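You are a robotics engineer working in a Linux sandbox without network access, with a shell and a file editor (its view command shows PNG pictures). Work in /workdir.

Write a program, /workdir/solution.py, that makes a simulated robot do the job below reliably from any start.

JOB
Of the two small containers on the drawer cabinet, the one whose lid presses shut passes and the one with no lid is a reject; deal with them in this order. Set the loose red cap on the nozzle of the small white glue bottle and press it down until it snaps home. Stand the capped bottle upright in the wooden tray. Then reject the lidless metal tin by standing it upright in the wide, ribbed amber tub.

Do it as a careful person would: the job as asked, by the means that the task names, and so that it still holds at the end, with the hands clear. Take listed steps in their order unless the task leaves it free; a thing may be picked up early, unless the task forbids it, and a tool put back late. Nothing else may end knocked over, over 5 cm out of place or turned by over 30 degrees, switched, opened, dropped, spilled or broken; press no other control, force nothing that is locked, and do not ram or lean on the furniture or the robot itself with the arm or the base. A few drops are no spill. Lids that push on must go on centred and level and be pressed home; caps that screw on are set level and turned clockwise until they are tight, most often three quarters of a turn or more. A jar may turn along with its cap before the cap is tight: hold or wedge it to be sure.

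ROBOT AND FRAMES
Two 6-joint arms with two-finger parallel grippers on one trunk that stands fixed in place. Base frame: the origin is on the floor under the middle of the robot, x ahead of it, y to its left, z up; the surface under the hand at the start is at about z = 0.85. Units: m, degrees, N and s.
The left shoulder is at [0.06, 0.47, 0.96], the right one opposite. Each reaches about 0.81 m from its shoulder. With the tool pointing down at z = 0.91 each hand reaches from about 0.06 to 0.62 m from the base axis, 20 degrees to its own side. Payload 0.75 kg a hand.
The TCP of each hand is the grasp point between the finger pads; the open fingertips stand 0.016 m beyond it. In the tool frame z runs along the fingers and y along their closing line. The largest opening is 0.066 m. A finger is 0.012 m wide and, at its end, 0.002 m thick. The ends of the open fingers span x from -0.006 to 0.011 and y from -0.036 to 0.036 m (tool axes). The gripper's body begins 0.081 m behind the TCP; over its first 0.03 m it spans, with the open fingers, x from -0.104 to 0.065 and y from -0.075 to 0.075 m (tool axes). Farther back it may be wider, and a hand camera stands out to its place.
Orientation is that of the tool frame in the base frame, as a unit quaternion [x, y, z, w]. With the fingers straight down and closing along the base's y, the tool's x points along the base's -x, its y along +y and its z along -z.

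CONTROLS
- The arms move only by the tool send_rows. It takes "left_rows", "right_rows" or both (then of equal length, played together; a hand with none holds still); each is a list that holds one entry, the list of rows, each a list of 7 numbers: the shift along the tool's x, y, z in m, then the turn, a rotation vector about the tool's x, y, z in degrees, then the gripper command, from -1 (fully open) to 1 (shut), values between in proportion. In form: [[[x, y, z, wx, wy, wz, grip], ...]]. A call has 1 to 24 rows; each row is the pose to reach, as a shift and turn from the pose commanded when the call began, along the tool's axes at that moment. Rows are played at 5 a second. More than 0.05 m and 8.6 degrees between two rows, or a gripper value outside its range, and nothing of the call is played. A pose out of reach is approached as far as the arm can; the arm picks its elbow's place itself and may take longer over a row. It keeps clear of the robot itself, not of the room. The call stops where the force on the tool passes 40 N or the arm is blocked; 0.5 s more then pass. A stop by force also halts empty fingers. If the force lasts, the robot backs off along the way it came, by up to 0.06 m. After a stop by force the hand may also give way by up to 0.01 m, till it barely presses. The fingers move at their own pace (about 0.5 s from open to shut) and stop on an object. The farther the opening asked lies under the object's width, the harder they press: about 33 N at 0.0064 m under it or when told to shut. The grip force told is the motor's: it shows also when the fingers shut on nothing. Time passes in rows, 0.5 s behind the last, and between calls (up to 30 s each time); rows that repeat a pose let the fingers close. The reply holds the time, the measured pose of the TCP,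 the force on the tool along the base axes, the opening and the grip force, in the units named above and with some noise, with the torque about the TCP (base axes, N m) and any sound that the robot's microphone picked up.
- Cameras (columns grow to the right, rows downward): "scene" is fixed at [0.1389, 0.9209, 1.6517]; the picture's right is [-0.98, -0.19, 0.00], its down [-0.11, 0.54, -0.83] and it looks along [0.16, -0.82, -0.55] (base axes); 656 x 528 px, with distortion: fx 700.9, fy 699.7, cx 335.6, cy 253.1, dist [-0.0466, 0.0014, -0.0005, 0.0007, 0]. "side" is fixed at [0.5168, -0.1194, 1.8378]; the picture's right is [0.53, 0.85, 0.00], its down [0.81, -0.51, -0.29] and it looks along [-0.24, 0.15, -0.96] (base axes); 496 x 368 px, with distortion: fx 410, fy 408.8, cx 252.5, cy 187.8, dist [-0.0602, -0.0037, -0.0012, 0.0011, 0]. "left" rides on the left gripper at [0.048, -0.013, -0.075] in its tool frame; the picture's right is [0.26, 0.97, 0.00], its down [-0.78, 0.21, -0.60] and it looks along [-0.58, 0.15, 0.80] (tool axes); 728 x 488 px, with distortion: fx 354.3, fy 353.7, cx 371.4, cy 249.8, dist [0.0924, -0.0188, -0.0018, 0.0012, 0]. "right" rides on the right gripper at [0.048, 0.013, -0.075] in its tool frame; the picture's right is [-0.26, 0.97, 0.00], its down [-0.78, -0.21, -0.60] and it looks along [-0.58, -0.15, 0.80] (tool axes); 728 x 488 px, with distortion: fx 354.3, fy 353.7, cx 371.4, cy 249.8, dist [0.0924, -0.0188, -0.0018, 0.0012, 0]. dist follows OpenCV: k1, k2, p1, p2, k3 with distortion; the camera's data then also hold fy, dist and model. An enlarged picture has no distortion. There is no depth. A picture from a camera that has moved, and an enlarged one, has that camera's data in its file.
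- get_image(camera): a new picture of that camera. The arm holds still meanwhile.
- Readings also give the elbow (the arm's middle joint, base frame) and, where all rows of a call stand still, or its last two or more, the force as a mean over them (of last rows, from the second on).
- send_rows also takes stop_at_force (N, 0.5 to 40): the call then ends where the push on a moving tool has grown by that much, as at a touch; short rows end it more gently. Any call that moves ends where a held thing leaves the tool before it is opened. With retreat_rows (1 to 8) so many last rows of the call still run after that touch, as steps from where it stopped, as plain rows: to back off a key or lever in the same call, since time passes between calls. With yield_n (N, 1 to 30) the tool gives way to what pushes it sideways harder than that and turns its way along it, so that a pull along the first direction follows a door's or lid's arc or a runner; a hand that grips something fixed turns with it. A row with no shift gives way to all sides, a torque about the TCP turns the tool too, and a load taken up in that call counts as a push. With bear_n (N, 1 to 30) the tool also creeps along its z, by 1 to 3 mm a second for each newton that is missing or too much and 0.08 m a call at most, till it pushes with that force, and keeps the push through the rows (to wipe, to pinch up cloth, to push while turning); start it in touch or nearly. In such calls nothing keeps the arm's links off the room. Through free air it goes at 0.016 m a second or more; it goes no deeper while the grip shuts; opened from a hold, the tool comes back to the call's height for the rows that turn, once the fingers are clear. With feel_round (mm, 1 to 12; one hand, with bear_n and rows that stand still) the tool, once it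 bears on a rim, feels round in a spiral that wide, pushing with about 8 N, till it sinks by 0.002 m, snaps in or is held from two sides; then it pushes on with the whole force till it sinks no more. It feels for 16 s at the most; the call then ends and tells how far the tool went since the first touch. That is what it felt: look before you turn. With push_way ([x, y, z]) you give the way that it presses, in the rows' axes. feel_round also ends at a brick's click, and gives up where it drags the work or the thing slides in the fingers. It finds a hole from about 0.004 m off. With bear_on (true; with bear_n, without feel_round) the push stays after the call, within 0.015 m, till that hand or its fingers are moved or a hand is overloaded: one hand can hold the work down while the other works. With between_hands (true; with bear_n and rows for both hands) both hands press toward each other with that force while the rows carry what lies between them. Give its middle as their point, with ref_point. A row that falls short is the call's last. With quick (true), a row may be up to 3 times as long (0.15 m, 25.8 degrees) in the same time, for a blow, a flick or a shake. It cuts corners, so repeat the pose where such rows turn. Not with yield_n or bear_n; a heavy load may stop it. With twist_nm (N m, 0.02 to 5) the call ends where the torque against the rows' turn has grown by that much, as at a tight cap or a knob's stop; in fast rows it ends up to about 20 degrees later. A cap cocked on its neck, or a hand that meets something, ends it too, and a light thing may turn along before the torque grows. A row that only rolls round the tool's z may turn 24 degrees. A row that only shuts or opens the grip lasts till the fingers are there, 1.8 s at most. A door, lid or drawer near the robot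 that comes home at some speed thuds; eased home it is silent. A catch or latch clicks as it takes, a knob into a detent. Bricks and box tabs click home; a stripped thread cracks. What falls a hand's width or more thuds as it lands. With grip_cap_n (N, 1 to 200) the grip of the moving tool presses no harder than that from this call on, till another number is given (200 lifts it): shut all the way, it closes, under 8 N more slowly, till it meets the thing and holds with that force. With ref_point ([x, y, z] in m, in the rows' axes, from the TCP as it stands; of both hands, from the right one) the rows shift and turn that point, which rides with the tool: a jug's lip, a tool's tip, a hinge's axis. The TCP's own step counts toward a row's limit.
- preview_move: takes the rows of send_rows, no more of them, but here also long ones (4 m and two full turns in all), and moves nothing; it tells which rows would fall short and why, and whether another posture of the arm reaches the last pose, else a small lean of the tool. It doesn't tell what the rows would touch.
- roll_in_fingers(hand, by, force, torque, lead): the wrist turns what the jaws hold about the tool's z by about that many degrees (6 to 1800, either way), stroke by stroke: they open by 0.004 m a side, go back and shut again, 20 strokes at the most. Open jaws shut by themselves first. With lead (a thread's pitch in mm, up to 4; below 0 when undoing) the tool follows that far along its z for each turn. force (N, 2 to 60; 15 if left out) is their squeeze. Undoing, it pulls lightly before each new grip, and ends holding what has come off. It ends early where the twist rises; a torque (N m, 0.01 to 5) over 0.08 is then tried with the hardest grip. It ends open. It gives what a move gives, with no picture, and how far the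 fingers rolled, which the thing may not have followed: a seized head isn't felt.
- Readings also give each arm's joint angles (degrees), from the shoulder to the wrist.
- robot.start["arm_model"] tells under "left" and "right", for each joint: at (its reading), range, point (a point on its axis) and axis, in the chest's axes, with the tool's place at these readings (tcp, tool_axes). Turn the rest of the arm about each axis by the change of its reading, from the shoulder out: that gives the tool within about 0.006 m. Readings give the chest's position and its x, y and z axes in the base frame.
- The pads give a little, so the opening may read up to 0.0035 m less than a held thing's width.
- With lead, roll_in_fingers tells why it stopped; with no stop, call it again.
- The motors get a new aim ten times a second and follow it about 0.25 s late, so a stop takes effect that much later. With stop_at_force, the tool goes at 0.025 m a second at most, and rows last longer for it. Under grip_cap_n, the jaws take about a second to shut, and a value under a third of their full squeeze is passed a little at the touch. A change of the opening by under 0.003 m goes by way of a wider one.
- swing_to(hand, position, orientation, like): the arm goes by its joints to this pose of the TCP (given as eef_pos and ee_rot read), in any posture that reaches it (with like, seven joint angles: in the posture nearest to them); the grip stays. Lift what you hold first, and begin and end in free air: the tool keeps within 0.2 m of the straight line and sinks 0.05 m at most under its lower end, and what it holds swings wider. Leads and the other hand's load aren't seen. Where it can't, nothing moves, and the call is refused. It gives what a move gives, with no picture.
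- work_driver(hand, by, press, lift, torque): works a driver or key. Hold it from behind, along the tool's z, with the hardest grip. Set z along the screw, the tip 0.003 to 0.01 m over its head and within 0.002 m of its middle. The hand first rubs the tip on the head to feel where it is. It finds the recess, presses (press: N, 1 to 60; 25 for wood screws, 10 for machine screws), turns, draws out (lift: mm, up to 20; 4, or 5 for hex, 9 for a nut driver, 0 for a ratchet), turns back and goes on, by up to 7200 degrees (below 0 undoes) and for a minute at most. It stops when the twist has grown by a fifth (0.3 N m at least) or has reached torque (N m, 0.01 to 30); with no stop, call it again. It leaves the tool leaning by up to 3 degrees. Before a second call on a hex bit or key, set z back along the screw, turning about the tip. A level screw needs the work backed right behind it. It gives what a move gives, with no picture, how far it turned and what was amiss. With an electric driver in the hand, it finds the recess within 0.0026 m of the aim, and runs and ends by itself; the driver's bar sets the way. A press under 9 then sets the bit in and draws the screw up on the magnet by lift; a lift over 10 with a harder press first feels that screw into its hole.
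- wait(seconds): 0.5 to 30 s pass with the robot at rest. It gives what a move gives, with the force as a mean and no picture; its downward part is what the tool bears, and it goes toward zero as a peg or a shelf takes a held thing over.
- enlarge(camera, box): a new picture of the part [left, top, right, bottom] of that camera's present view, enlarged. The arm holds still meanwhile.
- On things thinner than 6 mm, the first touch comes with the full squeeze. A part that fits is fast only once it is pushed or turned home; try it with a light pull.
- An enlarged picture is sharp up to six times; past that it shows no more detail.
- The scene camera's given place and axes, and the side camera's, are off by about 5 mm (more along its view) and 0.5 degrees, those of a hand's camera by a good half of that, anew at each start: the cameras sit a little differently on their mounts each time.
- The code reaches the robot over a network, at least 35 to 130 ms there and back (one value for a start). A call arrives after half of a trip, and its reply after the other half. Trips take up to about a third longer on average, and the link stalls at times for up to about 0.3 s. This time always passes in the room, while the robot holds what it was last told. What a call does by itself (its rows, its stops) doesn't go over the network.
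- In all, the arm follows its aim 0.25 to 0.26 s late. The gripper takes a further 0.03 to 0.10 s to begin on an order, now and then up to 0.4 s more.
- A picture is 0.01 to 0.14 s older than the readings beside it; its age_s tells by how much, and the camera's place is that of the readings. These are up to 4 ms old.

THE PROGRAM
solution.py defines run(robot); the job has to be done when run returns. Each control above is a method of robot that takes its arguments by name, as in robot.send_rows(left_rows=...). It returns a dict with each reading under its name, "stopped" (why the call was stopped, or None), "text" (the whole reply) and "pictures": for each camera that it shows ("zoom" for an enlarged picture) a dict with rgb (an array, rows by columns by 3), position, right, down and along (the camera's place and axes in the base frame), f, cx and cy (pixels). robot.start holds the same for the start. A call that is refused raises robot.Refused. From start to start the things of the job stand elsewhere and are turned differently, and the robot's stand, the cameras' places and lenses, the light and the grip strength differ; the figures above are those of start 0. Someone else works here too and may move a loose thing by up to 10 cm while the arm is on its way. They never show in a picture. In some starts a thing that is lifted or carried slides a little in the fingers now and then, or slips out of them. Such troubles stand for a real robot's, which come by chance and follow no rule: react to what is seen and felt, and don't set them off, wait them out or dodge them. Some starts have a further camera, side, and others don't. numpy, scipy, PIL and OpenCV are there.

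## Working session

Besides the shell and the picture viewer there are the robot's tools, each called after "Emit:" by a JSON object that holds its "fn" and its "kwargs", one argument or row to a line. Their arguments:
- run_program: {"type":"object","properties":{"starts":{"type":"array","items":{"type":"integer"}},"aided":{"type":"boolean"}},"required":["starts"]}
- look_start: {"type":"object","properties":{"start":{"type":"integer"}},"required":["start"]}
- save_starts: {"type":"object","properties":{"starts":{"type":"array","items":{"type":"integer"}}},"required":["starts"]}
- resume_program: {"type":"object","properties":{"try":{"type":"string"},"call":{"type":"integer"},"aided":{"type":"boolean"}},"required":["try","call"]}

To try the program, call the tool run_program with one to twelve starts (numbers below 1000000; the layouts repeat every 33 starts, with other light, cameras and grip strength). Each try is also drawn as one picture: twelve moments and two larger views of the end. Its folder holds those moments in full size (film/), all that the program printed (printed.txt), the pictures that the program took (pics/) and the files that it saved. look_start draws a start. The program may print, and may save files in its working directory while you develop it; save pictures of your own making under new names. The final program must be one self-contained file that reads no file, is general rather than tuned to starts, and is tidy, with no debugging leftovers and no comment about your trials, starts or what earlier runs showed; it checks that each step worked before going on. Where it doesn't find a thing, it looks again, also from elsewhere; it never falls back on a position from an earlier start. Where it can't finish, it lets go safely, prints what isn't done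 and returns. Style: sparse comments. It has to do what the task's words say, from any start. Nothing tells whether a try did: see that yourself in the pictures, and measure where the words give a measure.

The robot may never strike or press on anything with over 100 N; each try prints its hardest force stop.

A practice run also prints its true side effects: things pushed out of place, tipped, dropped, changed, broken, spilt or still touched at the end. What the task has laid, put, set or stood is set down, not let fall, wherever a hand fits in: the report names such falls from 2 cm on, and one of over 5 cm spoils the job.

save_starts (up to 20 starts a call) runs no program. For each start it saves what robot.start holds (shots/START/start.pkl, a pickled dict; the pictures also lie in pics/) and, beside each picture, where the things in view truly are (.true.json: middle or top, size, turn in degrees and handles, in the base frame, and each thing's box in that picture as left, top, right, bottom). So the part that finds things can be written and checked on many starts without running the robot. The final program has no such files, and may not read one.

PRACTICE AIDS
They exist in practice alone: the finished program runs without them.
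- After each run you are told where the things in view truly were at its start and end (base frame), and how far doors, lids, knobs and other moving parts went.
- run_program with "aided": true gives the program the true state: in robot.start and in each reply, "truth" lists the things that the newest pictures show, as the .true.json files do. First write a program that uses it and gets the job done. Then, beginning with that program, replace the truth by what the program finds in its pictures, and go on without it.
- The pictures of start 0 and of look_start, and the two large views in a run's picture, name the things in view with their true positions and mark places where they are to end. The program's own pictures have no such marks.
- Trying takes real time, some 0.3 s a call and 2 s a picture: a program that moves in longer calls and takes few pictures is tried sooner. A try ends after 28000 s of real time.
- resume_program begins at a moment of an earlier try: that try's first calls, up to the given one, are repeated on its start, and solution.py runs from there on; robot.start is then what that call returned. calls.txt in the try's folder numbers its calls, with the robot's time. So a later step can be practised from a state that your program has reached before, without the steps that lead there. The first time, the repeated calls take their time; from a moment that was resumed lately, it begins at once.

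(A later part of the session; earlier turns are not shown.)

```bash
cd /workdir && cat src/a_geom.py src/b_shapes.py src/c_view.py
```

```text
"""Cap the glue bottle, stand it in the tray, then stand the open tin in the tub."""
from functools import lru_cache

import cv2
import numpy as np
from scipy.ndimage import maximum_filter
from scipy.spatial.transform import Rotation

MM = 1e-3
TABLE = 0.85
UP = np.array([0.0, 0.0, 1.0])
SIDE = {"left": -1, "right": 1}


class Trouble(Exception):
    """A step has gone wrong."""


class Stopped(Trouble):
    """The robot ended a move early."""


# ---------------------------------------------------------------- geometry

def unit(v):
    return v / np.maximum(np.linalg.norm(v, axis=-1, keepdims=True), 1e-12)


def turn(vector):
    return Rotation.from_rotvec(vector).as_matrix()


def rotvec(R):
    return Rotation.from_matrix(R).as_rotvec()


def rot_y(a):
    c, s = np.cos(a), np.sin(a)
    return np.array([[c, 0, s], [0, 1, 0], [-s, 0, c]])


def rot_z(a):
    c, s = np.cos(a), np.sin(a)
    return np.array([[c, -s, 0], [s, c, 0], [0, 0, 1]])


def angle(a, b):
    return np.degrees(np.arccos(np.clip(unit(a) @ unit(b), -1, 1)))


def align(a, b):
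    """The smallest rotation that takes direction a to direction b."""
    return turn(unit(np.cross(a, b)) * np.radians(angle(a, b)))


def pointing(yaw, tilt):
    """Tool axes with a level closing line, leaning from straight down toward yaw (degrees)."""
    return rot_z(np.radians(yaw)) @ rot_y(np.radians(180 - tilt))


class Pose:
    def __init__(self, p, R=None):
        self.p = np.array(p, float)
        self.R = np.eye(3) if R is None else R

    def __mul__(self, other):
        return Pose(self.p + self.R @ other.p, self.R @ other.R)

    def __call__(self, points):
        return self.p + np.asarray(points, float) @ self.R.T

    def inv(self):
        return Pose(-self.R.T @ self.p, self.R.T)

    def shifted(self, shift):
        return Pose(self.p + shift, self.R)

    def turned(self, R, about):
        return Pose(about + R @ (self.p - about), R @ self.R)

    def toward(self, other, t):
        return Pose(self.p + t * (other.p - self.p), turn(t * rotvec(other.R @ self.R.T)) @ self.R)

    def gap(self, other):
        return np.linalg.norm(other.p - self.p), np.degrees(np.linalg.norm(rotvec(other.R @ self.R.T)))

    @property
    def axis(self):
        return self.R[:, 2]


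# ---------------------------------------------------------------- the robot's shape

UPPER_ARM, FOREARM, WRIST_TO_TCP = np.array([0.05955, 0, 0.3]), 0.3, 0.1997
JOINT_LOW = np.array([-170, -95, 6, -170, -100, -170])
JOINT_HIGH = np.array([170, 68, 170, 170, 120, 170])
FULL_OPEN, REACH = 0.066, 0.588


def shoulder(hand):
    return np.array([0.06, -0.47 * SIDE[hand], 0.96])


def forward(hand, joints):
    """Tool pose, elbow and wrist for six joint angles."""
    q, s = np.radians(joints), SIDE[hand]
    R = rot_z(s * q[0]) @ rot_y(q[1])
    elbow = shoulder(hand) + R @ UPPER_ARM
    R = R @ rot_y(q[2])
    wrist = elbow + FOREARM * R[:, 2]
    R = R @ rot_z(s * q[3]) @ rot_y(q[4]) @ rot_z(s * q[5])
    return Pose(wrist + WRIST_TO_TCP * R[:, 2], R), elbow, wrist


def inverse(hand, tool, near=None):
    """Elbow-up joint angles for a tool pose, or None beyond reach."""
    s, upper = SIDE[hand], np.linalg.norm(UPPER_ARM)
    w = tool.p - WRIST_TO_TCP * tool.axis - shoulder(hand)
    d = np.linalg.norm(w)
    if not 0.1 < d < upper + FOREARM - 1e-4:
        return None
    waist, line = np.arctan2(w[1], w[0]), np.arctan2(np.hypot(w[0], w[1]), w[2])
    lift = line - np.arccos((upper ** 2 + d * d - FOREARM ** 2) / (2 * upper * d))
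    lift -= np.arctan2(UPPER_ARM[0], UPPER_ARM[2])
    fore = line + np.arccos((FOREARM ** 2 + d * d - upper ** 2) / (2 * FOREARM * d))
    M = (rot_z(waist) @ rot_y(fore)).T @ tool.R
    options = [np.degrees([s * waist, lift, fore - lift, s * np.arctan2(k * M[1, 2], k * M[0, 2]),
                           k * np.arccos(np.clip(M[2, 2], -1, 1)), s * np.arctan2(k * M[2, 1], -k * M[2, 0])])
               for k in (1, -1)]
    return options[0] if near is None else min(options, key=lambda q: np.abs(q - near).sum())


def jacobian(hand, joints, point):
    """How a point that rides with the tool shifts (m) and turns (rad) for a degree of each joint."""
    tool, elbow, wrist = forward(hand, joints)
    s, across = SIDE[hand], rot_z(SIDE[hand] * np.radians(joints[0]))[:, 1]
    pitch = tool.R @ rot_z(-s * np.radians(joints[5]))[:, 1]
    axes = np.radians([s * UP, across, across, s * unit(wrist - elbow), pitch, s * tool.axis])
    return np.c_[np.cross(axes, point - np.array([shoulder(hand)] * 2 + [elbow] + [wrist] * 3)), axes].T


def stretch(hand, tool):
    return np.linalg.norm(tool.p - WRIST_TO_TCP * tool.axis - shoulder(hand))


def within_reach(hand, tool, pivot):
    """The pose, leaned about the pivot as far as it takes to bring the wrist within reach."""
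    for _ in range(4):
        wrist = tool.p - WRIST_TO_TCP * tool.axis
        lever = np.cross(wrist - pivot, unit(shoulder(hand) - wrist))
        excess = max(stretch(hand, tool) - REACH, 0)
        tool = tool.turned(turn(unit(lever) * min(excess / max(np.linalg.norm(lever), 0.02), 0.2)), pivot)
    return tool


def block(x, y, z):
    return np.array([[a, b, c] for a in x for b in y for c in z], float)


def hand_parts(hand, opening):
    """Eight corners for each convex part of the hand, fingers first, in the tool frame."""
    half, eye = opening / MM / 2, 13 * SIDE[hand]
    parts = []
    for s in (-1, 1):
        tip = block((-2.6, 7.8), (s * half, s * (half + 2.4)), (16,))
        root = block((-25.5, 24), (s * (half + 5), s * (half + 30)), (-50,))
        parts.append(np.stack([tip, root], 1).reshape(8, 3))
    parts += [block((-27, 32), (s * (half + 5), s * (half + 28)), (-50, -75)) for s in (-1, 1)]
    parts += [block((-20, 30), (-77, 77), (-75, -105)), block((25, 67), (eye - 11, eye + 11), (-74, -98)),
              block((-36, 28), (-27, 27), (-105, -140)), block((-32, 32), (-32, 32), (-140, -230)),
              block((-113, -36), (-27, 27), (-106, -148))]
    return np.array(parts) * MM


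@lru_cache(maxsize=None)
def hand_points(hand, opening):
    """Points that cover the fingers, and points that cover the rest of the hand."""
    points = []
    for k, part in enumerate(hand_parts(hand, opening)):
        c = part.reshape(2, 2, 2, 3)
        spans = [np.ptp(c, axis=i).max() for i in range(3)]
        t = [np.linspace(0, 1, int(span / (0.009 if k < 2 else 0.016)) + 2) for span in spans]
        w = [np.c_[1 - u, u] for u in t]
        grid = np.einsum("ai,bj,ck,ijkx->abcx", *w, c)
        skin = np.ones(grid.shape[:3], bool)
        skin[1:-1, 1:-1, 1:-1] = False
        points.append(grid[skin])
    return np.vstack(points[:2]), np.vstack(points[2:])


def arm_balls(hand, joints):
    """Centres and radii of balls that cover the arm up to the wrist."""
    _, elbow, wrist = forward(hand, joints)
    t = np.linspace(0, 1, 11)[:, None]
    centres = np.vstack([shoulder(hand) + t * (elbow - shoulder(hand)), elbow + t * (wrist - elbow)])
    return centres, np.r_[np.full(9, 0.05), np.full(4, 0.07), np.full(9, 0.045)]


# ---------------------------------------------------------------- the things' shapes

class Round:
    """A solid of revolution about z, standing on z = 0, in mm: profile and hollow are (r, z); rings are
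    (r, z, rounding), where a rounded rim faces up (+) or down (-) and shows only in outline."""

    def __init__(self, name, error, profile, rings, hollow=None):
        self.name, self.error = name, error * MM
        self.bore, self.floor = np.array(hollow or (0, 0)) * MM
        self.profile = np.array(profile, float) * MM
        self.rings = np.array(rings, float) * MM
        self.radius, self.height = self.profile.max(0)
        length = np.r_[0, np.cumsum(np.linalg.norm(np.diff(self.profile, axis=0), axis=1))]
        at = (np.arange(48) + 0.5) / 48 * length[-1]
        line = lambda s: np.c_[np.interp(s, length, self.profile[:, 0]), np.interp(s, length, self.profile[:, 1])]
        slope = unit(line(at + 0.2 * MM) - line(at - 0.2 * MM))
        self.side, self.side_normal = line(at), np.c_[slope[:, 1], -slope[:, 0]]

    def width_at(self, z):
        return np.interp(z, self.profile[:, 1], self.profile[:, 0])

    def margin(self, point):
        """How far a point (own frame) lies within the hollow's wall."""
        return self.bore - np.hypot(point[0], point[1])

    def distance(self, points):
        """Roughly how far points (own frame) lie outside the solid; negative inside."""
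        r, z = np.hypot(points[..., 0], points[..., 1]), points[..., 2]
        out, over = r - self.width_at(z), np.maximum(z - self.height, -z)
        solid = np.where((out > 0) & (over > 0), np.hypot(out, over), np.maximum(out, over))
        if not self.bore:
            return solid
        inside = np.minimum(np.hypot(self.bore - r, np.maximum(over, 0)), z - self.floor)
        return np.where((r < self.bore) & (z > self.floor), inside, solid)

    def edges(self, eye):
        """Points on the outline and the rims as seen from eye, each with the normal of its plane of sight."""
        d, bearing = np.hypot(eye[0], eye[1]) + 1e-9, np.arctan2(eye[1], eye[0])
        (r, z), (nr, nz) = self.side.T, self.side_normal.T
        cos = (nr * r - nz * (eye[2] - z)) / (np.maximum(nr, 1e-6) * d)
        ok = np.abs(cos) < 0.98
        points, normals = [], []
        for s in (-1, 1):
            a = bearing + s * np.arccos(cos[ok])
            points.append(np.c_[r[ok] * np.cos(a), r[ok] * np.sin(a), z[ok]])
            normals.append(np.c_[nr[ok] * np.cos(a), nr[ok] * np.sin(a), nz[ok]])
        for radius, height, rounding in self.rings:
            a = np.linspace(0, 2 * np.pi, int(np.clip(48 * radius / self.radius, 12, 48)), endpoint=False)
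            ring = np.c_[radius * np.cos(a), radius * np.sin(a), np.full(len(a), height)]
            normal = unit(np.cross(np.c_[-np.sin(a), np.cos(a), 0 * a], ring - eye))
            normal *= np.sign((normal * ring)[:, :2].sum(1, keepdims=True) + 1e-12)
            ok = normal[:, 2] * rounding >= 0
            points.append((ring + abs(rounding) * normal)[ok])
            normals.append(normal[ok])
        return np.vstack(points), np.vstack(normals)

    def hull(self):
        a = np.linspace(0, 2 * np.pi, 16, endpoint=False)
        z = np.linspace(0, self.height, int(self.height / 0.015) + 2)
        r = self.width_at(z)[:, None]
        return np.stack([r * np.cos(a), r * np.sin(a), z[:, None] + 0 * a], -1).reshape(-1, 3)


class Tray:
    name, half, height, wall, floor = "tray", np.array([0.085, 0.105]), 0.05, 0.009, 0.008
    radius, error = 0.135, 1.5 * MM

    def margin(self, point):
        return (self.half - self.wall - np.abs(point[:2])).min()

    def distance(self, points):
        side, z = np.abs(points[..., :2]) - self.half, points[..., 2]
        out = np.where(side.max(-1) > 0, np.linalg.norm(np.maximum(side, 0), axis=-1), side.max(-1))
        off, over = np.maximum(out, -out - self.wall), z - self.height
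        walls = np.where((off > 0) & (over > 0), np.hypot(off, over), np.maximum(off, over))
        return np.minimum(walls, np.maximum(out, z - self.floor))

    def edges(self, eye):
        """The outlines of the rounded rims, and the feet of the walls that face the eye."""
        points, normals = [], []
        for out in np.vstack([np.eye(3)[:2], -np.eye(3)[:2]]):
            along = np.cross(UP, out)
            foot = (out + np.linspace(-0.9, 0.9, 20)[:, None] * along) * np.r_[self.half, 0]
            rim = foot - self.wall / 2 * out + (self.height - self.wall / 2) * UP
            lines = [(rim, -self.wall / 2), (rim, self.wall / 2)] + [(foot, 0)] * int((eye - foot[0]) @ out > 0)
            for line, rounding in lines:
                normal = unit(np.cross(along, line - eye))
                ok = rounding * normal[:, 2] >= 0
                points.append((line + rounding * normal)[ok])
                normals.append(normal[ok])
        return np.vstack(points), np.vstack(normals)

    def hull(self):
        return block((-self.half[0], 0, self.half[0]), (-self.half[1], 0, self.half[1]), (0, self.height))


class Fingers:
    """The edges by which a hand's camera sees its own fingertips, in the tool frame."""
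    radius, height = 0.03, 0.0
    CORNERS = np.array([[-18.2, 4.3, -29], [-2.4, 0, 16], [7.4, 0, 16], [7.4, 2.4, 16], [16.6, 21.4, -29]]) * MM

    def __init__(self, opening):
        t = np.linspace(0.08, 0.92, 12)[:, None]
        points, ways, outward = [], [], []
        for s in (-1, 1):
            corners = (self.CORNERS + [0, opening / 2, 0]) * [1, s, 1]
            for i, out in ((0, [-1, -s, 0]), (1, [0, -s, 1]), (3, [1, 0, 1])):
                points.append(corners[i] + t * (corners[i + 1] - corners[i]))
                ways.append(np.tile(corners[i + 1] - corners[i], (12, 1)))
                outward.append(np.tile(out, (12, 1)))
        self.points, self.ways, self.outward = np.vstack(points), np.vstack(ways), np.vstack(outward)

    def distance(self, points):
        return np.ones(points.shape[:-1])

    def edges(self, eye):
        normals = unit(np.cross(self.ways, self.points - eye))
        return self.points, normals * np.sign((normals * self.outward).sum(1, keepdims=True))


FLASK = [(16.67, 4), (16.67, 43.5), (15.57, 48), (14.15, 54), (11.65, 59), (9.4, 63), (6.88, 68.3), (6.47, 75.4), (2.95, 79.9)]
LABEL = [(12.2, 4.5, -4.5), (16.67, 7.85, 0), (16.67, 39.6, 0)]
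CAP = Round("cap", 0.08, [(5.92, 0), (5.92, 24.2)], [(5.7, 0.22, -0.22), (5.42, 23.7, 0.5)])
BOTTLE = Round("bottle", 0.2, FLASK + [(1.35, 104)], LABEL + [(1.35, 104, 0)])
CAPPED = Round("bottle", 0.3, FLASK + [(2.75, 82.9), (5.92, 83), (5.92, 107.2)], LABEL + [(5.7, 83.2, -0.22), (5.42, 106.7, 0.5)])
TIN = Round("tin", 0.35, [(31.76, 2), (31.76, 100)], [(29.8, 2, -2), (30.8, 100, 0)])
TUB = Round("tub", 1.0, [(92, 3), (91.5, 39), (90.2, 76), (87.7, 113), (85, 115)],
            [(90, 3, -2), (91.5, 41, 0), (90.2, 77.7, 0), (87.7, 113.3, 0), (75.7, 113.3, 0)], (75, 12))
TRAY = Tray()
SEAT = 0.083
BENCH, BENCH_HALF = np.array([0.55, -0.06, TABLE]), np.array([0.26, 0.3])


# ---------------------------------------------------------------- pictures

class View:
    """An undistorted picture with its camera pose (x right, y down, z along)."""

    def __init__(self, picture, wood=None):
        rgb = picture["rgb"]
        self.f, self.centre = picture["f"], np.array([picture["cx"], picture["cy"]])
        self.size = np.array(rgb.shape[1::-1])
        self.open = np.ones(rgb.shape[:2], np.uint8)
        self.raw = np.array([[self.f, 0, self.centre[0]], [0, picture.get("fy", self.f), self.centre[1]], [0, 0, 1]])
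        self.dist = np.array(picture.get("dist", np.zeros(5)), float)
        if self.dist.any():
            K = self.raw.copy()
            K[1, 1] = self.f
            maps = cv2.initUndistortRectifyMap(self.raw, self.dist, None, K, tuple(self.size), cv2.CV_32FC1)
            rgb = cv2.remap(rgb, *maps, cv2.INTER_CUBIC, borderMode=cv2.BORDER_REPLICATE)
            self.open = cv2.remap(self.open, *maps, cv2.INTER_NEAREST)
        self.rgb, self.frame = rgb, self.open
        u, _, v = np.linalg.svd(np.c_[picture["right"], picture["down"], picture["along"]])
        self.pose = Pose(picture["position"], u @ v)
        self.plain = cv2.GaussianBlur(rgb.astype(np.float32), (0, 0), 0.7)
        log = np.log(self.plain + 8)
        self.colour = np.dstack([log[..., 0] - log[..., 1], log[..., 2] - log[..., 1], log[..., 1]])
        self.wood = self.wood_colour() if wood is None else wood

    def wood_colour(self):
        """Median colour of the bench top, against which all other colours are judged."""
        pixels = self.project(block(np.arange(0.3, 0.72, 0.004), np.arange(-0.4, 0.3, 0.004), (TABLE,)))
        c = self.sample(self.colour, pixels[self.sees(pixels)])
        c = c[(c[:, 2] > 4.3) & (c[:, 0] > 0.0) & (c[:, 0] < 0.3) & (c[:, 1] < -0.08) & (c[:, 1] > -0.45)]
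        if len(c) < 100:
            return np.array([0.13, -0.21, 4.95])
        counts, a, b = np.histogram2d(c[:, 0], c[:, 1], 37, [(0, 0.37), (-0.45, -0.08)])
        i, j = np.unravel_index(cv2.GaussianBlur(counts, (0, 0), 1.5).argmax(), counts.shape)
        return np.median(c[np.hypot(c[:, 0] - a[i], c[:, 1] - b[j]) < 0.05], axis=0)

    def project(self, points):
        c = (points - self.pose.p) @ self.pose.R
        depth = c[..., 2:]
        return np.where(depth > 0.004, self.f * c[..., :2] / np.maximum(depth, 0.004) + self.centre, -1e4)

    def sample(self, image, pixels):
        flat = pixels.reshape(-1, 2).astype(np.float32)
        flat = np.pad(flat, ((0, -len(flat) % 512 or 512), (0, 0))).reshape(-1, 512, 2)
        out = cv2.remap(image, flat, None, cv2.INTER_LINEAR, borderMode=cv2.BORDER_REPLICATE)
        return out.reshape(-1, *image.shape[2:])[:pixels.size // 2].reshape(*pixels.shape[:-1], *image.shape[2:])

    def sees(self, pixels):
        inside = ((pixels > 2) & (pixels < self.size - 3)).all(-1)
        at = np.clip(np.rint(pixels).astype(int), 0, self.size - 1)
        return inside & (self.open[at[..., 1], at[..., 0]] > 0)

    def hide(self, corners, margin):
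        """Mask the convex body with these corners, grown by margin metres."""
        depth = (corners - self.pose.p) @ self.pose.axis
        front, back = corners[depth > 0.006], corners[depth <= 0.006]
        if not len(front):
            return
        da, db = depth[depth > 0.006][:, None], depth[depth <= 0.006][None]
        cut = front[:, None] + (back[None] - front[:, None]) * ((da - 0.005) / (da - db))[..., None]
        pixels = np.clip(self.project(np.vstack([front, cut.reshape(-1, 3)])), -2e4, 2e4)
        hull = cv2.convexHull(np.rint(pixels).astype(np.int32))
        self.open = cv2.fillConvexPoly(self.open.copy(), hull, 0)
        cv2.polylines(self.open, [hull], True, 0, int(np.clip(2 * margin * self.f / depth.max(), 1, 200)))

    def box_round(self, points):
        """The box in the camera's own picture that holds these points."""
        c = (points - self.pose.p) @ self.pose.R
        c[:, :2] = np.clip(c[:, :2] / np.maximum(c[:, 2:], 0.01), -1.2, 1.2)
        c[:, 2] = 1
        pixels = cv2.projectPoints(c, np.zeros(3), np.zeros(3), self.raw, self.dist)[0][:, 0]
        low, high = pixels.min(0), pixels.max(0)
        half = np.minimum(np.maximum((high - low) / 2, self.size / 13), self.size / 2)
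        middle = np.clip((low + high) / 2, half, self.size - half)
        return [int(v) for v in (*np.ceil(middle - half), *np.floor(middle + half))]

    def find_edges(self, pixels, normals, reach):
        """Offset along each normal of the likeliest colour edge within reach pixels, and its strength."""
        step = max(0.5, reach / 14)
        n = int(np.ceil(reach / step)) + 2
        across = np.arange(-n, n + 1) * step
        along = np.array([-2, -1, 0, 1, 2]) * min(max(0.8, step), 2.0)
        tangents = normals[:, ::-1] * [1, -1]
        at = (pixels[:, None, None] + across[None, :, None, None] * normals[:, None, None]
              + along[None, None, :, None] * tangents[:, None, None])
        strip = self.sample(self.colour, at).mean(2) * [2.5, 2.5, 1]
        k = 1 if step >= 0.9 else 2
        padded = np.pad(strip, ((0, 0), (k, k), (0, 0)), "edge")
        jump = np.linalg.norm(padded[:, 2 * k:] - padded[:, :-2 * k], axis=2)
        left, mid, right = jump[:, :-2], jump[:, 1:-1], jump[:, 2:]
        merit = np.where((mid >= left) & (mid >= right), np.minimum(mid, 0.5), 0)
        best = (merit * np.exp(-0.5 * (across[1:-1] / (0.75 * reach)) ** 2)).argmax(1)
        i = np.arange(len(pixels))
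        l, m, r = left[i, best], mid[i, best], right[i, best]
        offset = across[1:-1][best] + step * np.clip(0.5 * (l - r) / np.minimum(l - 2 * m + r, -1e-9), -1, 1)
        if step < 0.9:
            offset = offset + self.steepest(pixels + offset[:, None] * normals, normals, tangents)
        return offset, merit[i, best]

    def steepest(self, pixels, normals, tangents):
        """How far from these edge points the plain picture changes most; its logarithm leans to the dark side."""
        across = np.arange(-5, 6) * 0.5
        at = (pixels[:, None, None] + across[None, :, None, None] * normals[:, None, None]
              + np.arange(-2, 3)[None, None, :, None] * 0.8 * tangents[:, None, None])
        strip = self.sample(self.plain, at).mean(2)
        strip = 2 * strip - strip.mean(2, keepdims=True) * 1.2
        change = np.diff(strip, axis=1)
        slope = np.maximum((change * change[:, 3:7].sum(1, keepdims=True)).sum(2), 0)
        weight = np.maximum(slope - 0.5 * slope[:, 2:8].max(1, keepdims=True), 0) + 1e-6
        return weight @ (across[1:] - 0.25) / weight.sum(1)


def hidden(points, eye, things):
    """Which points lie behind one of the (shape, pose) things as seen from eye."""
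    out = np.zeros(len(points), bool)
    ways = unit(eye - points)
    for shape, pose in things:
        middle = pose([0, 0, shape.height / 2])
        span = np.hypot(shape.radius, shape.height / 2)
        far = ((middle - points) * ways).sum(1)[:, None] + np.linspace(-span, span, 48)
        way = pose.inv()(points[:, None] + far[..., None] * ways[:, None])
        out |= ((shape.distance(way) < -0.02 * shape.radius) & (far > 0.05 * span)).any(1)
    return out


def outline(view, shape, pose, others):
    """Visible model edges: points, their pixels and their normals in the picture."""
    points, normals = shape.edges(pose.inv()(view.pose.p))
    points, normals = pose(points), unit((normals @ pose.R.T @ view.pose.R)[:, :2])
    pixels = view.project(points)
    own = ~hidden(points, view.pose.p, [(shape, pose)])
    keep = own & view.sees(pixels) & ~hidden(points, view.pose.p, others)
    return points[keep], pixels[keep], normals[keep], keep.sum() / max(own.sum(), 1)


class Fit:
    """A fitted pose; support is the share of the visible edges that the picture bears out.
    The edges alone would move it on by pull, with the covariance scatter."""

    def __init__(self, pose, support=0.0, seen=0.0, pull=None, scatter=None):
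        self.pose, self.support, self.seen, self.pull, self.scatter = pose, support, seen, pull, scatter
        self.colour, self.guess = 0.0, pose

    @property
    def merit(self):
        return self.support * ramp(self.colour, 0, 0.6) * ramp(self.seen, 0.1, 0.6)


def freedom(shift, lean):
    """The covariance of a pose that may be off by shift metres and lean degrees."""
    return np.diag(np.r_[np.broadcast_to(shift, 3), np.radians(np.broadcast_to(lean, 3))] ** 2)


def refine(view, shape, pose, doubt, slack, others=()):
    """Fit a pose, whose covariance is doubt, to the picture's edges from slack metres off."""
    pivot, prior = np.array([0, 0, shape.height / 2]), np.linalg.inv(doubt)
    first, scale = pose, view.f / max((pose(pivot) - view.pose.p) @ view.pose.axis, 0.02)
    fine = float(np.clip(0.3 * MM * scale, 1.2, 3.0))
    for reach in np.r_[np.geomspace(max(slack * scale, 2 * fine), 2 * fine, 6), 2 * fine, 1.5 * fine]:
        points, pixels, normals, seen = outline(view, shape, pose, others)
        if len(points) < 12:
            return Fit(first)
        offset, strength = view.find_edges(pixels, normals, reach)
        c, centre = (points - view.pose.p) @ view.pose.R, pose(pivot)
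        slope = view.f / c[:, 2:] * np.c_[normals, -(normals * c[:, :2]).sum(1) / c[:, 2]] @ view.pose.R.T
        J = np.c_[slope, np.cross(points - centre, slope)]
        done = np.r_[centre - first(pivot), rotvec(pose.R @ first.R.T)]
        trust, step = np.clip((strength - 0.02) / 0.12, 0, 1), np.zeros(6)
        for width in (1.5, 1.0, 0.7, 0.5):
            w = trust * np.maximum(1 - ((offset - J @ step) / (width * reach)) ** 2, 0) ** 2 / (0.4 * reach) ** 2
            step = np.linalg.solve((J.T * w) @ J + prior, J.T @ (w * offset) - prior @ done)
        pose = pose.turned(turn(step[3:]), centre).shifted(step[:3])
    rest = offset - J @ step
    support = ((np.abs(rest) < 0.7 * fine) * ramp(strength, 0.02, 0.08)).mean()
    scatter = np.linalg.inv((J.T * w) @ J + np.linalg.inv(freedom(0.1, 40)))
    return Fit(pose, support, seen, scatter @ J.T @ (w * rest), scatter)
```

```bash
cd /workdir && cat src/d_search.py src/e_bodies.py src/f_arm.py src/g_rig.py
```

```text
def ramp(x, low, high):
    return np.clip((x - low) / (high - low), 0, 1)


def likeness(view, shape):
    """How much each pixel has the colour of this thing."""
    red, blue, light = np.moveaxis(view.colour - view.wood.astype(np.float32), 2, 0)
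    grey = 0.87 * blue - 0.5 * red
    if shape is CAP:
        return ramp(red + 0.8 * blue, 0.12, 0.35) * ramp(red, 0.1, 0.25)
    if shape in (BOTTLE, CAPPED):
        return ramp(grey, 0.05, 0.15) * ramp(light, -0.8, -0.45)
    if shape is TIN:
        return ramp(grey, 0.02, 0.1) * (0.4 + 0.6 * ramp(-light, 0.1, 0.5))
    if shape is TUB:
        return ramp(red - blue, 0.1, 0.22) * (0.3 + 0.7 * np.maximum(ramp(-light, 0.2, 0.5), ramp(-blue - red, 0.03, 0.12)))
    return ramp(red, 0.04, 0.09) * ramp(blue + 1.6 * red, -0.06, 0.02) * ramp(light, -1.0, -0.6)


def colour_scores(view, shape, like, places, R, least=0.6):
    """For each place of the thing: its colour inside the outline less its colour just outside."""
    if shape is TRAY:
        inner = block(np.linspace(-0.07, 0.07, 4), np.linspace(-0.09, 0.09, 5), (0.02, 0.045))
        rim = np.linspace(-1, 1, 5)
        outer = np.vstack([block(rim * 0.07, (-0.135, 0.135), (0.025,)), block((-0.115, 0.115), rim * 0.09, (0.025,))])
        inner, outer = places[:, None] + inner @ R.T, places[:, None] + outer @ R.T
    else:
        sight = unit(places + R[:, 2] * shape.height / 2 - view.pose.p)
        u = unit(np.cross(R[:, 2], sight))
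        v, w = np.cross(sight, u), np.cross(R[:, 2], u)
        spots = lambda a: places[:, None] + a[:, :1] * u[:, None] + a[:, 1:2] * w[:, None] + a[:, 2:] * R[:, 2]
        r, h = shape.radius, shape.height
        ring = np.c_[np.cos(np.arange(12) * np.pi / 6), np.sin(np.arange(12) * np.pi / 6), np.zeros(12)]
        if shape is TIN and R[2, 2] > 0.7:
            inner, outer = spots(np.vstack([0.8 * r * ring, 0.4 * r * ring[::2]]) + h * UP), spots(1.3 * r * ring + h * UP)
        else:
            z = np.linspace(0.42, 0.74, 5) * h if shape in (BOTTLE, CAPPED) else np.linspace(0.12, 0.9, 5) * h
            inner = spots(np.vstack([0.7 * shape.width_at(t) * ring[::2] + t * UP for t in z]))
            gap = 0.15 * r + 0.002 + 1.5 * np.linalg.norm(places.mean(0) - view.pose.p) / view.f
            ends = (r * np.abs(sight @ R[:, 2]) + gap)[:, None] * v
            outer = np.concatenate([spots(block((-r - gap, r + gap), (0,), z)), (places - ends)[:, None],
                                    (places + h * R[:, 2] + ends)[:, None]], axis=1)
    means = []
    for points, share in ((inner, least), (outer, 0.4)):
        pixels = view.project(points)
        seen = view.sees(pixels)
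        means.append((view.sample(like, pixels) * seen).sum(1) / np.maximum(seen.sum(1), share * seen.shape[1]))
    return means[0] - 0.7 * means[1]


def search(view, shape, middle, spread, attitudes, doubt, others, plane=np.eye(3)[:2], judge=lambda fit: fit.merit):
    """Best fit of the thing with its middle within spread of a point of the plane; attitudes are its possible axes."""
    like = likeness(view, shape)
    step = min(max(0.22 * shape.radius, 0.002), 0.012)
    a, b = (np.arange(-s, s + step / 2, step) for s in np.broadcast_to(spread, 2))
    grid = (middle + a[:, None, None] * plane[0] + b[None, :, None] * plane[1]).reshape(-1, 3)
    if shape is CAP:
        near = view.sample(cv2.dilate(like, np.ones((9, 9))), view.project(grid)) > 0.3
    else:
        near = np.ones(len(grid), bool)
    guesses = []
    for R in attitudes:
        places, score = grid - R[:, 2] * shape.height / 2, np.zeros(len(grid))
        if near.any():
            score[near] = colour_scores(view, shape, like, places[near], R)
        smooth = cv2.GaussianBlur(score.reshape(len(a), len(b)), (0, 0), 0.8)
        peaks = np.flatnonzero((smooth == maximum_filter(smooth, 7)).ravel() & (score > 0.2))
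        guesses += [(score[k], Pose(places[k], R)) for k in peaks]

    def fitted(pose, slack):
        fit = refine(view, shape, pose, doubt, slack * shape.radius + 0.002, others)
        fit.colour = colour_scores(view, shape, like, fit.pose.p[None], fit.pose.R)[0]
        fit.guess = Pose(fit.pose(shape.height / 2 * UP) - pose.axis * shape.height / 2, pose.R)
        return fit

    guesses = sorted(guesses, key=lambda guess: -guess[0])[:4 + len(attitudes) // 3]
    best = max((fitted(pose, slack) for _, pose in guesses for slack in (0.2, 0.07)), key=judge, default=Fit(None))
    if 0.3 < best.support < 0.85:
        hops = [0.17 * shape.radius * (np.cos(a) * plane[0] + np.sin(a) * plane[1]) for a in np.arange(8) * np.pi / 4]
        best = max([best] + [fitted(best.guess.shifted(hop), 0.07) for hop in hops], key=judge)
    return best


def find_bench(view):
    """The middle of the cabinet's top: wood within its edges, and something else just beyond them."""
    step = 0.005
    xs, ys = np.arange(0.1, 1.0, step), np.arange(-0.7, 0.6, step)
    grid = block(xs, ys, (TABLE,)).reshape(len(xs), len(ys), 3)
    pixels = view.project(grid)
    off = np.linalg.norm((view.sample(view.colour, pixels) - view.wood) / [0.06, 0.08, 0.4], axis=2)
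    wood = (1 - 2 * ramp(off, 0.6, 1.2)) * view.sees(pixels)
    within = lambda grown: cv2.boxFilter(wood, -1, [int(n) | 1 for n in 2 * (BENCH_HALF + grown)[::-1] / step],
                                         normalize=False, borderType=cv2.BORDER_CONSTANT)
    score = 2.1 * within(0) - within(0.02) - within(-0.02)
    return grid.reshape(-1, 3)[np.where(np.abs(grid - BENCH).max(2) < 0.15, score, -np.inf).argmax()]


def find_fingers(view, tool, opening):
    """Where the camera sees its own open fingers, which are dark against whatever lies behind them."""
    fingers = Fingers(opening)
    points, normals = fingers.edges(tool.inv()(view.pose.p))
    normals = unit((normals @ tool.R.T @ view.pose.R)[:, :2])
    shifts = block(*[np.arange(-11, 11.1, 1) * MM] * 3)
    pixels = view.project(tool(points)[None] + shifts[:, None])
    light = view.colour[..., 2]
    step = np.clip(view.sample(light, pixels + 3 * normals) - view.sample(light, pixels - 3 * normals), -0.1, 0.5)
    shift = shifts[((step * view.sees(pixels)).mean(1) - 150 * (shifts ** 2).sum(1)).argmax()]
    return refine(view, fingers, tool.shifted(shift), freedom(0.004, 0.3), 0.0012)


# ---------------------------------------------------------------- what is where

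class Body:
    """A camera or a thing, placed in the room or riding with an arm; slot is its place in the filter's state."""

    def __init__(self, slot, local=None, arm=None, pivot=(0, 0, 0)):
        self.slot, self.local, self.arm, self.pivot = slot, local, arm, np.array(pivot, float)

    @property
    def pose(self):
        return self.arm.tool * self.local if self.arm else self.local

    @property
    def middle(self):
        return self.pose(self.pivot)

    def motion(self, point):
        """How a point of this body shifts and turns with the filter's state."""
        M, R = np.zeros((6, STATE)), self.arm.tool.R if self.arm else np.eye(3)
        M[:, self.slot] = np.block([[R, np.cross(R.T, point - self.middle).T], [0 * R, R]])
        if self.arm:
            M += self.arm.motion(point)
        return M

    def correct(self, step):
        self.local = self.local.turned(turn(step[3:]), self.local(self.pivot)).shifted(step[:3])


class Thing(Body):
    def __init__(self, slot, shape):
        super().__init__(slot)
        self.last, self.fallen = None, False
        self.reshape(shape)

    def reshape(self, shape):
        self.shape, self.pivot = shape, shape.height / 2 * UP

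    @property
    def play(self):
        """The covariance of a slide in the fingers or a push along the bench."""
        return freedom(0.004, 8) if self.arm else freedom([0.005, 0.005, 0], [0, 0, 5])

    @property
    def upright(self):
        return angle(self.pose.axis, UP) < 12


class Camera(Body):
    def __init__(self, slot, name, picture, arm):
        self.name, self.lens = name, View(picture)
        super().__init__(slot, arm.tool.inv() * self.lens.pose if arm else self.lens.pose, arm)
        self.told, self.calibrated = self.local, False


STATE = 72
SLOTS = [slice(0, 9), slice(9, 18)] + [slice(k, k + 6) for k in range(18, STATE, 6)]


class Filter:
    """A Kalman filter over the arms' errors, the cameras' mounts and the things' poses."""

    def __init__(self):
        self.spread = np.zeros((STATE, STATE))

    def reset(self, slot, doubt):
        self.spread[slot], self.spread[:, slot] = 0, 0
        self.loosen(slot, doubt)

    def loosen(self, slot, doubt):
        self.spread[slot, slot] += doubt

    def redefine(self, slot, H):
        """Let the slot's state be this function of the old state."""
        T = np.eye(STATE)
        T[slot] = H
        self.spread = self.doubt(T)

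    def doubt(self, H):
        return H @ self.spread @ H.T

    def update(self, H, miss, noise):
        gain = np.linalg.solve(self.doubt(H) + noise, H @ self.spread).T
        keep = np.eye(STATE) - gain @ H
        self.spread = keep @ self.spread @ keep.T + gain @ noise @ gain.T
        return gain @ miss


def measurement(view, thing, fit):
    """The fitted pose less the expected one, and the covariance of the fit."""
    shape, pose = thing.shape, thing.pose
    sight = fit.pose(thing.pivot) - view.pose.p
    far, sight = np.linalg.norm(sight), unit(sight)
    error = np.hypot(shape.error, 0.45 * far / view.f) / max(fit.support, 0.3)
    noise = 4 * fit.scatter
    noise[:3, :3] += (error + 0.0004 * far) ** 2 * np.eye(3)
    noise[:3, :3] += (far * error / max(shape.radius, 0.3 * shape.height) / max(fit.seen, 0.1)) ** 2 * np.outer(sight, sight)
    slant = error / max(shape.height, shape.radius) * (2.5 if shape is CAP else 1)
    noise[3:, 3:] += (2.5 * slant / max(fit.seen, 0.1)) ** 2 * (np.eye(3) - np.outer(sight, sight))
    noise[3:, 3:] += (1.5 * slant) ** 2 / max(fit.seen, 0.1) * np.outer(sight, sight)
    if shape is TRAY:
        lean = rotvec(fit.pose.R @ pose.R.T)
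    else:
        lean = rotvec(align(pose.axis, fit.pose.axis))
        noise[3:, 3:] += 100 * np.outer(pose.axis, pose.axis)
    return np.r_[fit.pose(thing.pivot) - thing.middle, lean] + fit.pull, noise


# ---------------------------------------------------------------- moving an arm

class Arm:
    """Moves in true poses: the read joints plus offsets, then shifted. Each joint is led by its friction."""
    ERROR = np.diag([1.0, 0.7, 0.8, 3.0, 2.0, 4.0, 0.004, 0.004, 0.004]) ** 2
    STIFFNESS = np.array([0.9, 2.6, 3.5, 0.18, 0.65, 0.18])
    PLAY = np.array([0.05, 0.06, 0.09, 0.2, 0.12, 0.25])

    def __init__(self, rig, hand, slot):
        self.rig, self.hand, self.slot = rig, hand, slot
        self.offsets, self.shift, self.trim = np.zeros(6), np.zeros(3), np.zeros((2, 6))
        self.joints, self.command, self.grip = None, None, -1.0

    @property
    def tool(self):
        return forward(self.hand, self.joints + self.offsets)[0].shifted(self.shift)

    @property
    def middle(self):
        return self.tool.p

    def motion(self, point):
        M = np.zeros((6, STATE))
        M[:, self.slot] = np.c_[jacobian(self.hand, self.joints + self.offsets, point - self.shift), np.eye(6, 3)]
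        return M

    def correct(self, step):
        self.offsets, self.shift = self.offsets + step[:6], self.shift + step[6:]

    def read(self, reply):
        joints, place = np.delete(reply[self.hand + "_joint angles"], 2), np.array(reply[self.hand + "_eef_pos"])
        J = jacobian(self.hand, joints, place)[:3]
        self.moved_to(joints + J.T @ np.linalg.solve(J @ J.T + 4e-6 * np.eye(3), place - forward(self.hand, joints)[0].p))
        self.opening, self.squeeze = reply[self.hand + "_gripper_width"], reply[self.hand + "_finger_force"]
        self.force = np.array(reply.get(self.hand + "_mean force", reply[self.hand + "_force"]))

    def moved_to(self, joints):
        if self.joints is not None:
            way = np.abs(joints - self.joints)
            turning = (0.008 * way + 0.004 * way.max() + 0.08 * ramp(way, 0.15, 1.0)) * [0.6, 0.8, 0.8, 1.6, 1.4, 2.0]
            shifting = np.full(3, (0.04 * way.max() + 0.3 * ramp(way.max(), 0.15, 3.0)) * MM)
            self.rig.filter.loosen(self.slot, np.diag(np.r_[turning, shifting]) ** 2)
        self.joints = joints

    def joints_for(self, tool):
        joints = inverse(self.hand, tool.shifted(-self.shift))
        if joints is None:
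            raise Trouble("a pose is out of reach")
        return joints - self.offsets

    def lead(self, joints, way):
        """How far the command must run ahead of each joint that moves this way (-1 to 1; 0 holds it)."""
        out = np.linalg.norm((forward(self.hand, joints)[2] - shoulder(self.hand))[:2])
        low = np.array([-0.08, -0.08 - 5.2 * out, -0.8, -0.2, -0.33, -0.22]) + self.trim[0]
        high = np.array([0.1, -0.18, -0.03, 0.2, 0.3, 0.25]) + self.trim[1]
        return (high + low) / 2 + way * (high - low) / 2

    def send(self, commands, **options):
        """Play joint commands as rows; says why the last call stopped, if it did."""
        poses = [self.command]
        for joints in commands:
            last, pose = poses[-1], forward(self.hand, joints)[0]
            shift, rotation = last.gap(pose)
            n = int(max(shift / 0.045, rotation / 8)) + 1
            poses += [last.toward(pose, k / n) for k in range(1, n)] + [pose]
        for first in range(1, len(poses), 24):
            chunk = poses[first:first + 24]
            steps = [self.command.inv() * pose for pose in chunk]
            rows = [[*step.p.tolist(), *np.degrees(rotvec(step.R)).tolist(), self.grip] for step in steps]
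            reply = self.rig.call("send_rows", **{self.hand + "_rows": [rows]}, **options)
            self.command = chunk[-1]
            if reply["stopped"]:
                return reply["stopped"]

    def anchor(self):
        """Make the commanded pose known again; the hand must be in free air."""
        self.command = forward(self.hand, self.joints + self.lead(self.joints, 0))[0]
        self.rig.call("swing_to", hand=self.hand, position=self.command.p.tolist(),
                      orientation=Rotation.from_matrix(self.command.R).as_quat().tolist())

    def follow(self, path, pace, learn=False, push=np.zeros(3)):
        """Ease along a path of true poses at about pace metres a row, and come to rest at its end, pushing thus."""
        track = np.vstack([self.joints] + [self.joints_for(tool) for tool in path])
        poses = [forward(self.hand, joints)[0] for joints in track]
        steps = [max(shift, rotation * 0.004) for shift, rotation in map(Pose.gap, poses, poses[1:])]
        along = np.r_[0, np.cumsum(np.maximum(steps, 1e-7))]
        n = int(np.ceil(along[-1] / pace)) + 1
        at = lambda s: np.array([np.interp(s * along[-1], along, track[:, j]) for j in range(6)]).T
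        t = np.arange(n + 1) / n
        s = t * t * (3 - 2 * t)
        rows, ways = at(s), np.clip((at(s + 0.02) - at(s - 0.02)) / 0.04 / self.PLAY, -1, 1)
        ways[0] *= 0.7
        bend = np.degrees(push @ self.motion(path[-1].p)[:3, self.slot][:, :6]) / self.STIFFNESS
        commands = [joints + self.lead(joints, way) + bend for joints, way in zip(rows, ways)]
        stopped = self.send(commands + commands[-1:] * 2 + [rows[-1] + self.lead(rows[-1], 0) + bend])
        if stopped:
            self.anchor()
            raise Stopped(stopped)
        if learn:
            short = np.clip(rows[-1] - self.joints, -0.4, 0.4)
            self.trim += 0.3 * short * [ways[-1] <= -1, ways[-1] >= 1]
            self.trim = np.clip(self.trim, -0.8, 0.8)

    def set_opening(self, opening, **options):
        self.grip = float(np.clip(1 - 2 * opening / FULL_OPEN, -1, 1))
        self.rig.call("send_rows", **{self.hand + "_rows": [[[0.0] * 6 + [self.grip]] * 3]}, **options)


def straight(start, goal):
    shift, rotation = start.gap(goal)
    n = int(max(shift / 0.012, rotation / 4)) + 1
    return [start.toward(goal, (k + 1) / n) for k in range(n)]


# ---------------------------------------------------------------- looking

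class Rig:
    """The robot with its cameras, and all that is known about the things."""

    def __init__(self, robot):
        self.robot, self.filter, self.heard, self.bench = robot, Filter(), "", BENCH
        slots = iter(SLOTS)
        self.arms = {hand: Arm(self, hand, next(slots)) for hand in SIDE}
        self.things = [Thing(next(slots), shape) for shape in (TUB, TRAY, TIN, BOTTLE, CAP)]
        self.tub, self.tray, self.tin, self.bottle, self.cap = self.things
        for arm in self.arms.values():
            arm.read(robot.start)
            self.filter.reset(arm.slot, Arm.ERROR)
        pictures = robot.start["pictures"]
        self.cameras = {name: Camera(next(slots), name, pictures[name], self.arms.get(name))
                        for name in ("scene", "side", "left", "right") if name in pictures}
        for camera in self.cameras.values():
            self.filter.reset(camera.slot, freedom(0.004, 0.3) if camera.arm else freedom(0.007, 0.5))

    def call(self, control, **arguments):
        reply = getattr(self.robot, control)(**arguments)
        self.heard += reply.get("heard") or ""
        if not reply.get("pictures"):
            for arm in self.arms.values():
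                arm.read(reply)
        return reply

    def view(self, camera, things=()):
        """A new picture, enlarged round the things if any, placed as well as is known and with the robot masked."""
        if things:
            camera.lens.pose = camera.pose
            box = camera.lens.box_round(np.vstack([self.surroundings(camera, thing) for thing in things]))
            picture = self.call("enlarge", camera=camera.name, box=box)["pictures"]["zoom"]
        else:
            picture = self.call("get_image", camera=camera.name)["pictures"][camera.name]
        view = View(picture, camera.lens.wood)
        if camera.arm:
            joints = inverse(camera.name, view.pose * camera.told.inv(), camera.arm.joints)
            if joints is not None and np.abs(joints - camera.arm.joints).max() < 1:
                camera.arm.moved_to(joints)
        return self.masked(view, camera)

    def surroundings(self, camera, thing):
        margin = 0.003 + 2 * self.blur(camera, thing)
        hull = thing.pose(thing.shape.hull())
        return np.vstack([hull + margin * way for way in np.vstack([camera.pose.R.T[:2], -camera.pose.R.T[:2]])])

    def masked(self, view, camera):
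        view.pose, view.open = camera.pose, view.frame
        for arm in self.arms.values():
            parts = arm.tool(hand_parts(arm.hand, arm.opening))
            for part in parts[:2] if arm is camera.arm else parts:
                view.hide(part, 0.0005 + min(1.5 * self.blur(camera, arm), 0.003))
            if arm is not camera.arm:
                for centre, radius in zip(*arm_balls(arm.hand, arm.joints + arm.offsets)):
                    view.hide(centre + block(*[(-0.55 * radius, 0.55 * radius)] * 3), 0)
        return view

    def calibrate(self, camera, view):
        """Place a hand's camera by how it sees its own open fingers."""
        fit = find_fingers(view, camera.arm.tool, camera.arm.opening)
        camera.calibrated = fit.support > 0.93
        if camera.calibrated:
            camera.local = fit.pose.inv() * view.pose
            self.filter.reset(camera.slot, freedom(0.0004, 0.2))

    def other(self, arm):
        return self.arms["left" if arm.hand == "right" else "right"]

    def known(self):
        return [thing for thing in self.things if thing.local]

    def others(self, thing):
        return [(t.shape, t.pose) for t in self.known() if t is not thing]

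    def relation(self, camera, thing):
        return thing.motion(thing.middle) - camera.motion(thing.middle)

    def blur(self, camera, thing):
        """How far across the camera's view the thing may be from where it is expected."""
        across = camera.pose.R[:, :2].T
        return np.sqrt(np.linalg.eigvalsh(self.filter.doubt(across @ self.relation(camera, thing)[:3])).max())

    def in_sight(self, view, camera, thing, share=0.22):
        held = thing.arm and thing.arm is camera.arm
        return outline(view, thing.shape, thing.pose, self.others(thing))[3] > (0.5 if held else 1) * share

    def would_see(self, camera, thing, share=0.22):
        return self.in_sight(self.masked(camera.lens, camera), camera, thing, share)

    def learn(self, H, miss, noise):
        step = self.filter.update(H, miss, noise)
        for body in [*self.arms.values(), *self.cameras.values(), *self.known()]:
            body.correct(step[body.slot])

    def absorb(self, view, camera, thing, fit):
        self.learn(self.relation(camera, thing), *measurement(view, thing, fit))
        self.masked(view, camera)

    def slack(self, camera, thing):
        """The covariance of what may have slipped unnoticed between the camera and the thing."""
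        slack = Filter()
        slack.loosen(thing.slot, thing.play)
        for arm in {camera.arm, thing.arm} - {None} if camera.arm is not thing.arm else ():
            slack.loosen(arm.slot, Arm.ERROR / 2)
        return slack.spread

    def surprise(self, view, camera, thing, fit, slack=0):
        miss, noise = measurement(view, thing, fit)
        H = self.relation(camera, thing)
        spread = H @ (self.filter.spread + slack * self.slack(camera, thing)) @ H.T + noise
        return np.sqrt(miss @ np.linalg.solve(spread, miss))

    def confirm(self, view, camera, thing):
        """Fit the thing near where it is expected; says whether it is there."""
        shape, pose, others = thing.shape, thing.pose, self.others(thing)
        off = self.blur(camera, thing)
        doubt = 4 * self.filter.doubt(self.relation(camera, thing)) + freedom(0.002, 1.5)
        fit = refine(view, shape, pose, doubt, min(2 * off + 0.001, 0.3 * shape.radius + 0.001), others)
        fit.colour = colour_scores(view, shape, likeness(view, shape), fit.pose.p[None], fit.pose.R, 0.1)[0]
        surprise = lambda fit, slack=0: self.surprise(view, camera, thing, fit, slack) if fit.support else np.inf
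        judge = lambda fit: fit.merit * (1 - 0.4 * ramp(surprise(fit), 2, 7))
        sure = fit.support > 0.78 and surprise(fit) < 3
        if not sure:
            found = search(view, shape, thing.middle, 3 * off + 0.004 + 0.3 * shape.radius, [pose.R], doubt, others,
                           view.pose.R[:, :2].T, judge)
            fit = max(fit, found, key=judge)
        self.trace(view, camera, thing, fit)
        if not sure and (fit.support < 0.45 or fit.colour < 0.12):
            return False
        if fit.support < 0.62 + 0.18 * ramp(surprise(fit), 2.5, 6):
            return surprise(fit) < 4
        for slack in (0.002, 0.02, 0.1, 0.3, 1, 3):
            if surprise(fit, slack) < (2.5 if slack < 3 else 4):
                self.filter.spread += slack * self.slack(camera, thing)
                self.absorb(view, camera, thing, fit)
                return True
        return False

    def trace(self, *a):
        pass

    def note(self, *a):
        pass

    def look(self, camera, things=()):
        """Confirm these things in an enlarged picture, or all in a whole one; says for each in sight if it is there."""
        view = self.view(camera, things)
        return {thing: self.confirm(view, camera, thing) for thing in things or self.known()
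                if self.in_sight(view, camera, thing)}

    def on_bench(self, points):
        """How far points lie within the edges of the cabinet's top."""
        return (BENCH_HALF - np.abs(points - self.bench)[..., :2]).min(-1)

    def off_neighbour(self, points):
        """How far points are from the space over the next table, where tall things stand."""
        corner = self.bench + [0.08 - BENCH_HALF[0], BENCH_HALF[1] + 0.1, 0.2]
        return np.linalg.norm(np.maximum((points - corner) * [-1, -1, 1], 0), axis=-1)

    def floor(self, thing, point):
        """The height of what the thing would rest on at this point."""
        for box in (self.tub, self.tray):
            if box.local and thing not in (self.tub, self.tray) and box.shape.margin(box.pose.inv()(point)) > 0:
                return TABLE + box.shape.floor
        return TABLE

    def put(self, thing, pose, sigma):
        """Take the thing as resting in the pose nearest to this one, give or take sigma metres."""
        middle, shape = pose(thing.pivot), thing.shape
        lying = angle(pose.axis, UP) > 45
        axis = unit(pose.axis * [1, 1, 0]) if lying else UP
        middle[2] = self.floor(thing, middle) + (shape.radius if lying else shape.height / 2)
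        thing.local, thing.arm = Pose(middle - axis * shape.height / 2, align(pose.axis, axis) @ pose.R), None
        self.filter.reset(thing.slot, freedom([sigma, sigma, 0.0003], [0.1, 0.1, 10]))

    def take(self, thing, arm):
        """From now on the thing rides with the arm."""
        relative = np.kron(np.eye(2), arm.tool.R.T) @ (thing.motion(thing.middle) - arm.motion(thing.middle))
        self.filter.redefine(thing.slot, relative)
        self.filter.loosen(thing.slot, freedom([0.0007, 0.002, 0.0007], [3, 0.7, 3]))
        thing.local, thing.arm = arm.tool.inv() * thing.pose, arm
        if thing.shape is CAP:
            H = np.zeros((2, STATE))
            H[0, thing.slot][1], H[1, thing.slot][3:] = 1, np.cross(thing.local.axis, [0, 1, 0])
            self.learn(H, -np.array([thing.local(thing.pivot)[1], thing.local.axis[1]]), np.diag([0.0004, 0.008]) ** 2)

    def lose(self, thing):
        if thing.local:
            thing.fallen |= bool(thing.arm)
            thing.last, thing.local, thing.arm = thing.middle, None, None

    def seek(self, view, camera, thing, middle, spread, lying=False):
        """Search the bench top round this point for the thing, standing or lying."""
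        shape = thing.shape
        low = np.maximum(middle[:2] - spread, self.bench[:2] - BENCH_HALF - 0.01)
        high = np.minimum(middle[:2] + spread, self.bench[:2] + BENCH_HALF + 0.01)
        if lying:
            attitudes = [pointing(yaw, 90) for yaw in range(0, 180 if shape in (CAP, TIN) else 360, 15)]
        else:
            attitudes = [rot_z(a) for a in np.radians(np.arange(-90, 90, 15))] if shape is TRAY else [np.eye(3)]
        doubt = freedom([0.02, 0.02, 0.012], [3, 3, 10]) if camera.arm else freedom([0.02, 0.02, 0.004], [0.3, 0.3, 10])
        middle = np.r_[(low + high) / 2, TABLE + (shape.radius if lying else shape.height / 2)]
        fit = search(view, shape, middle, np.maximum((high - low) / 2, 0.01), attitudes, doubt, self.others(thing))
        self.trace(view, camera, thing, fit)
        return fit

    def adopt(self, view, camera, thing, fit):
        self.put(thing, fit.pose, 0.05)
        self.absorb(view, camera, thing, fit)
```

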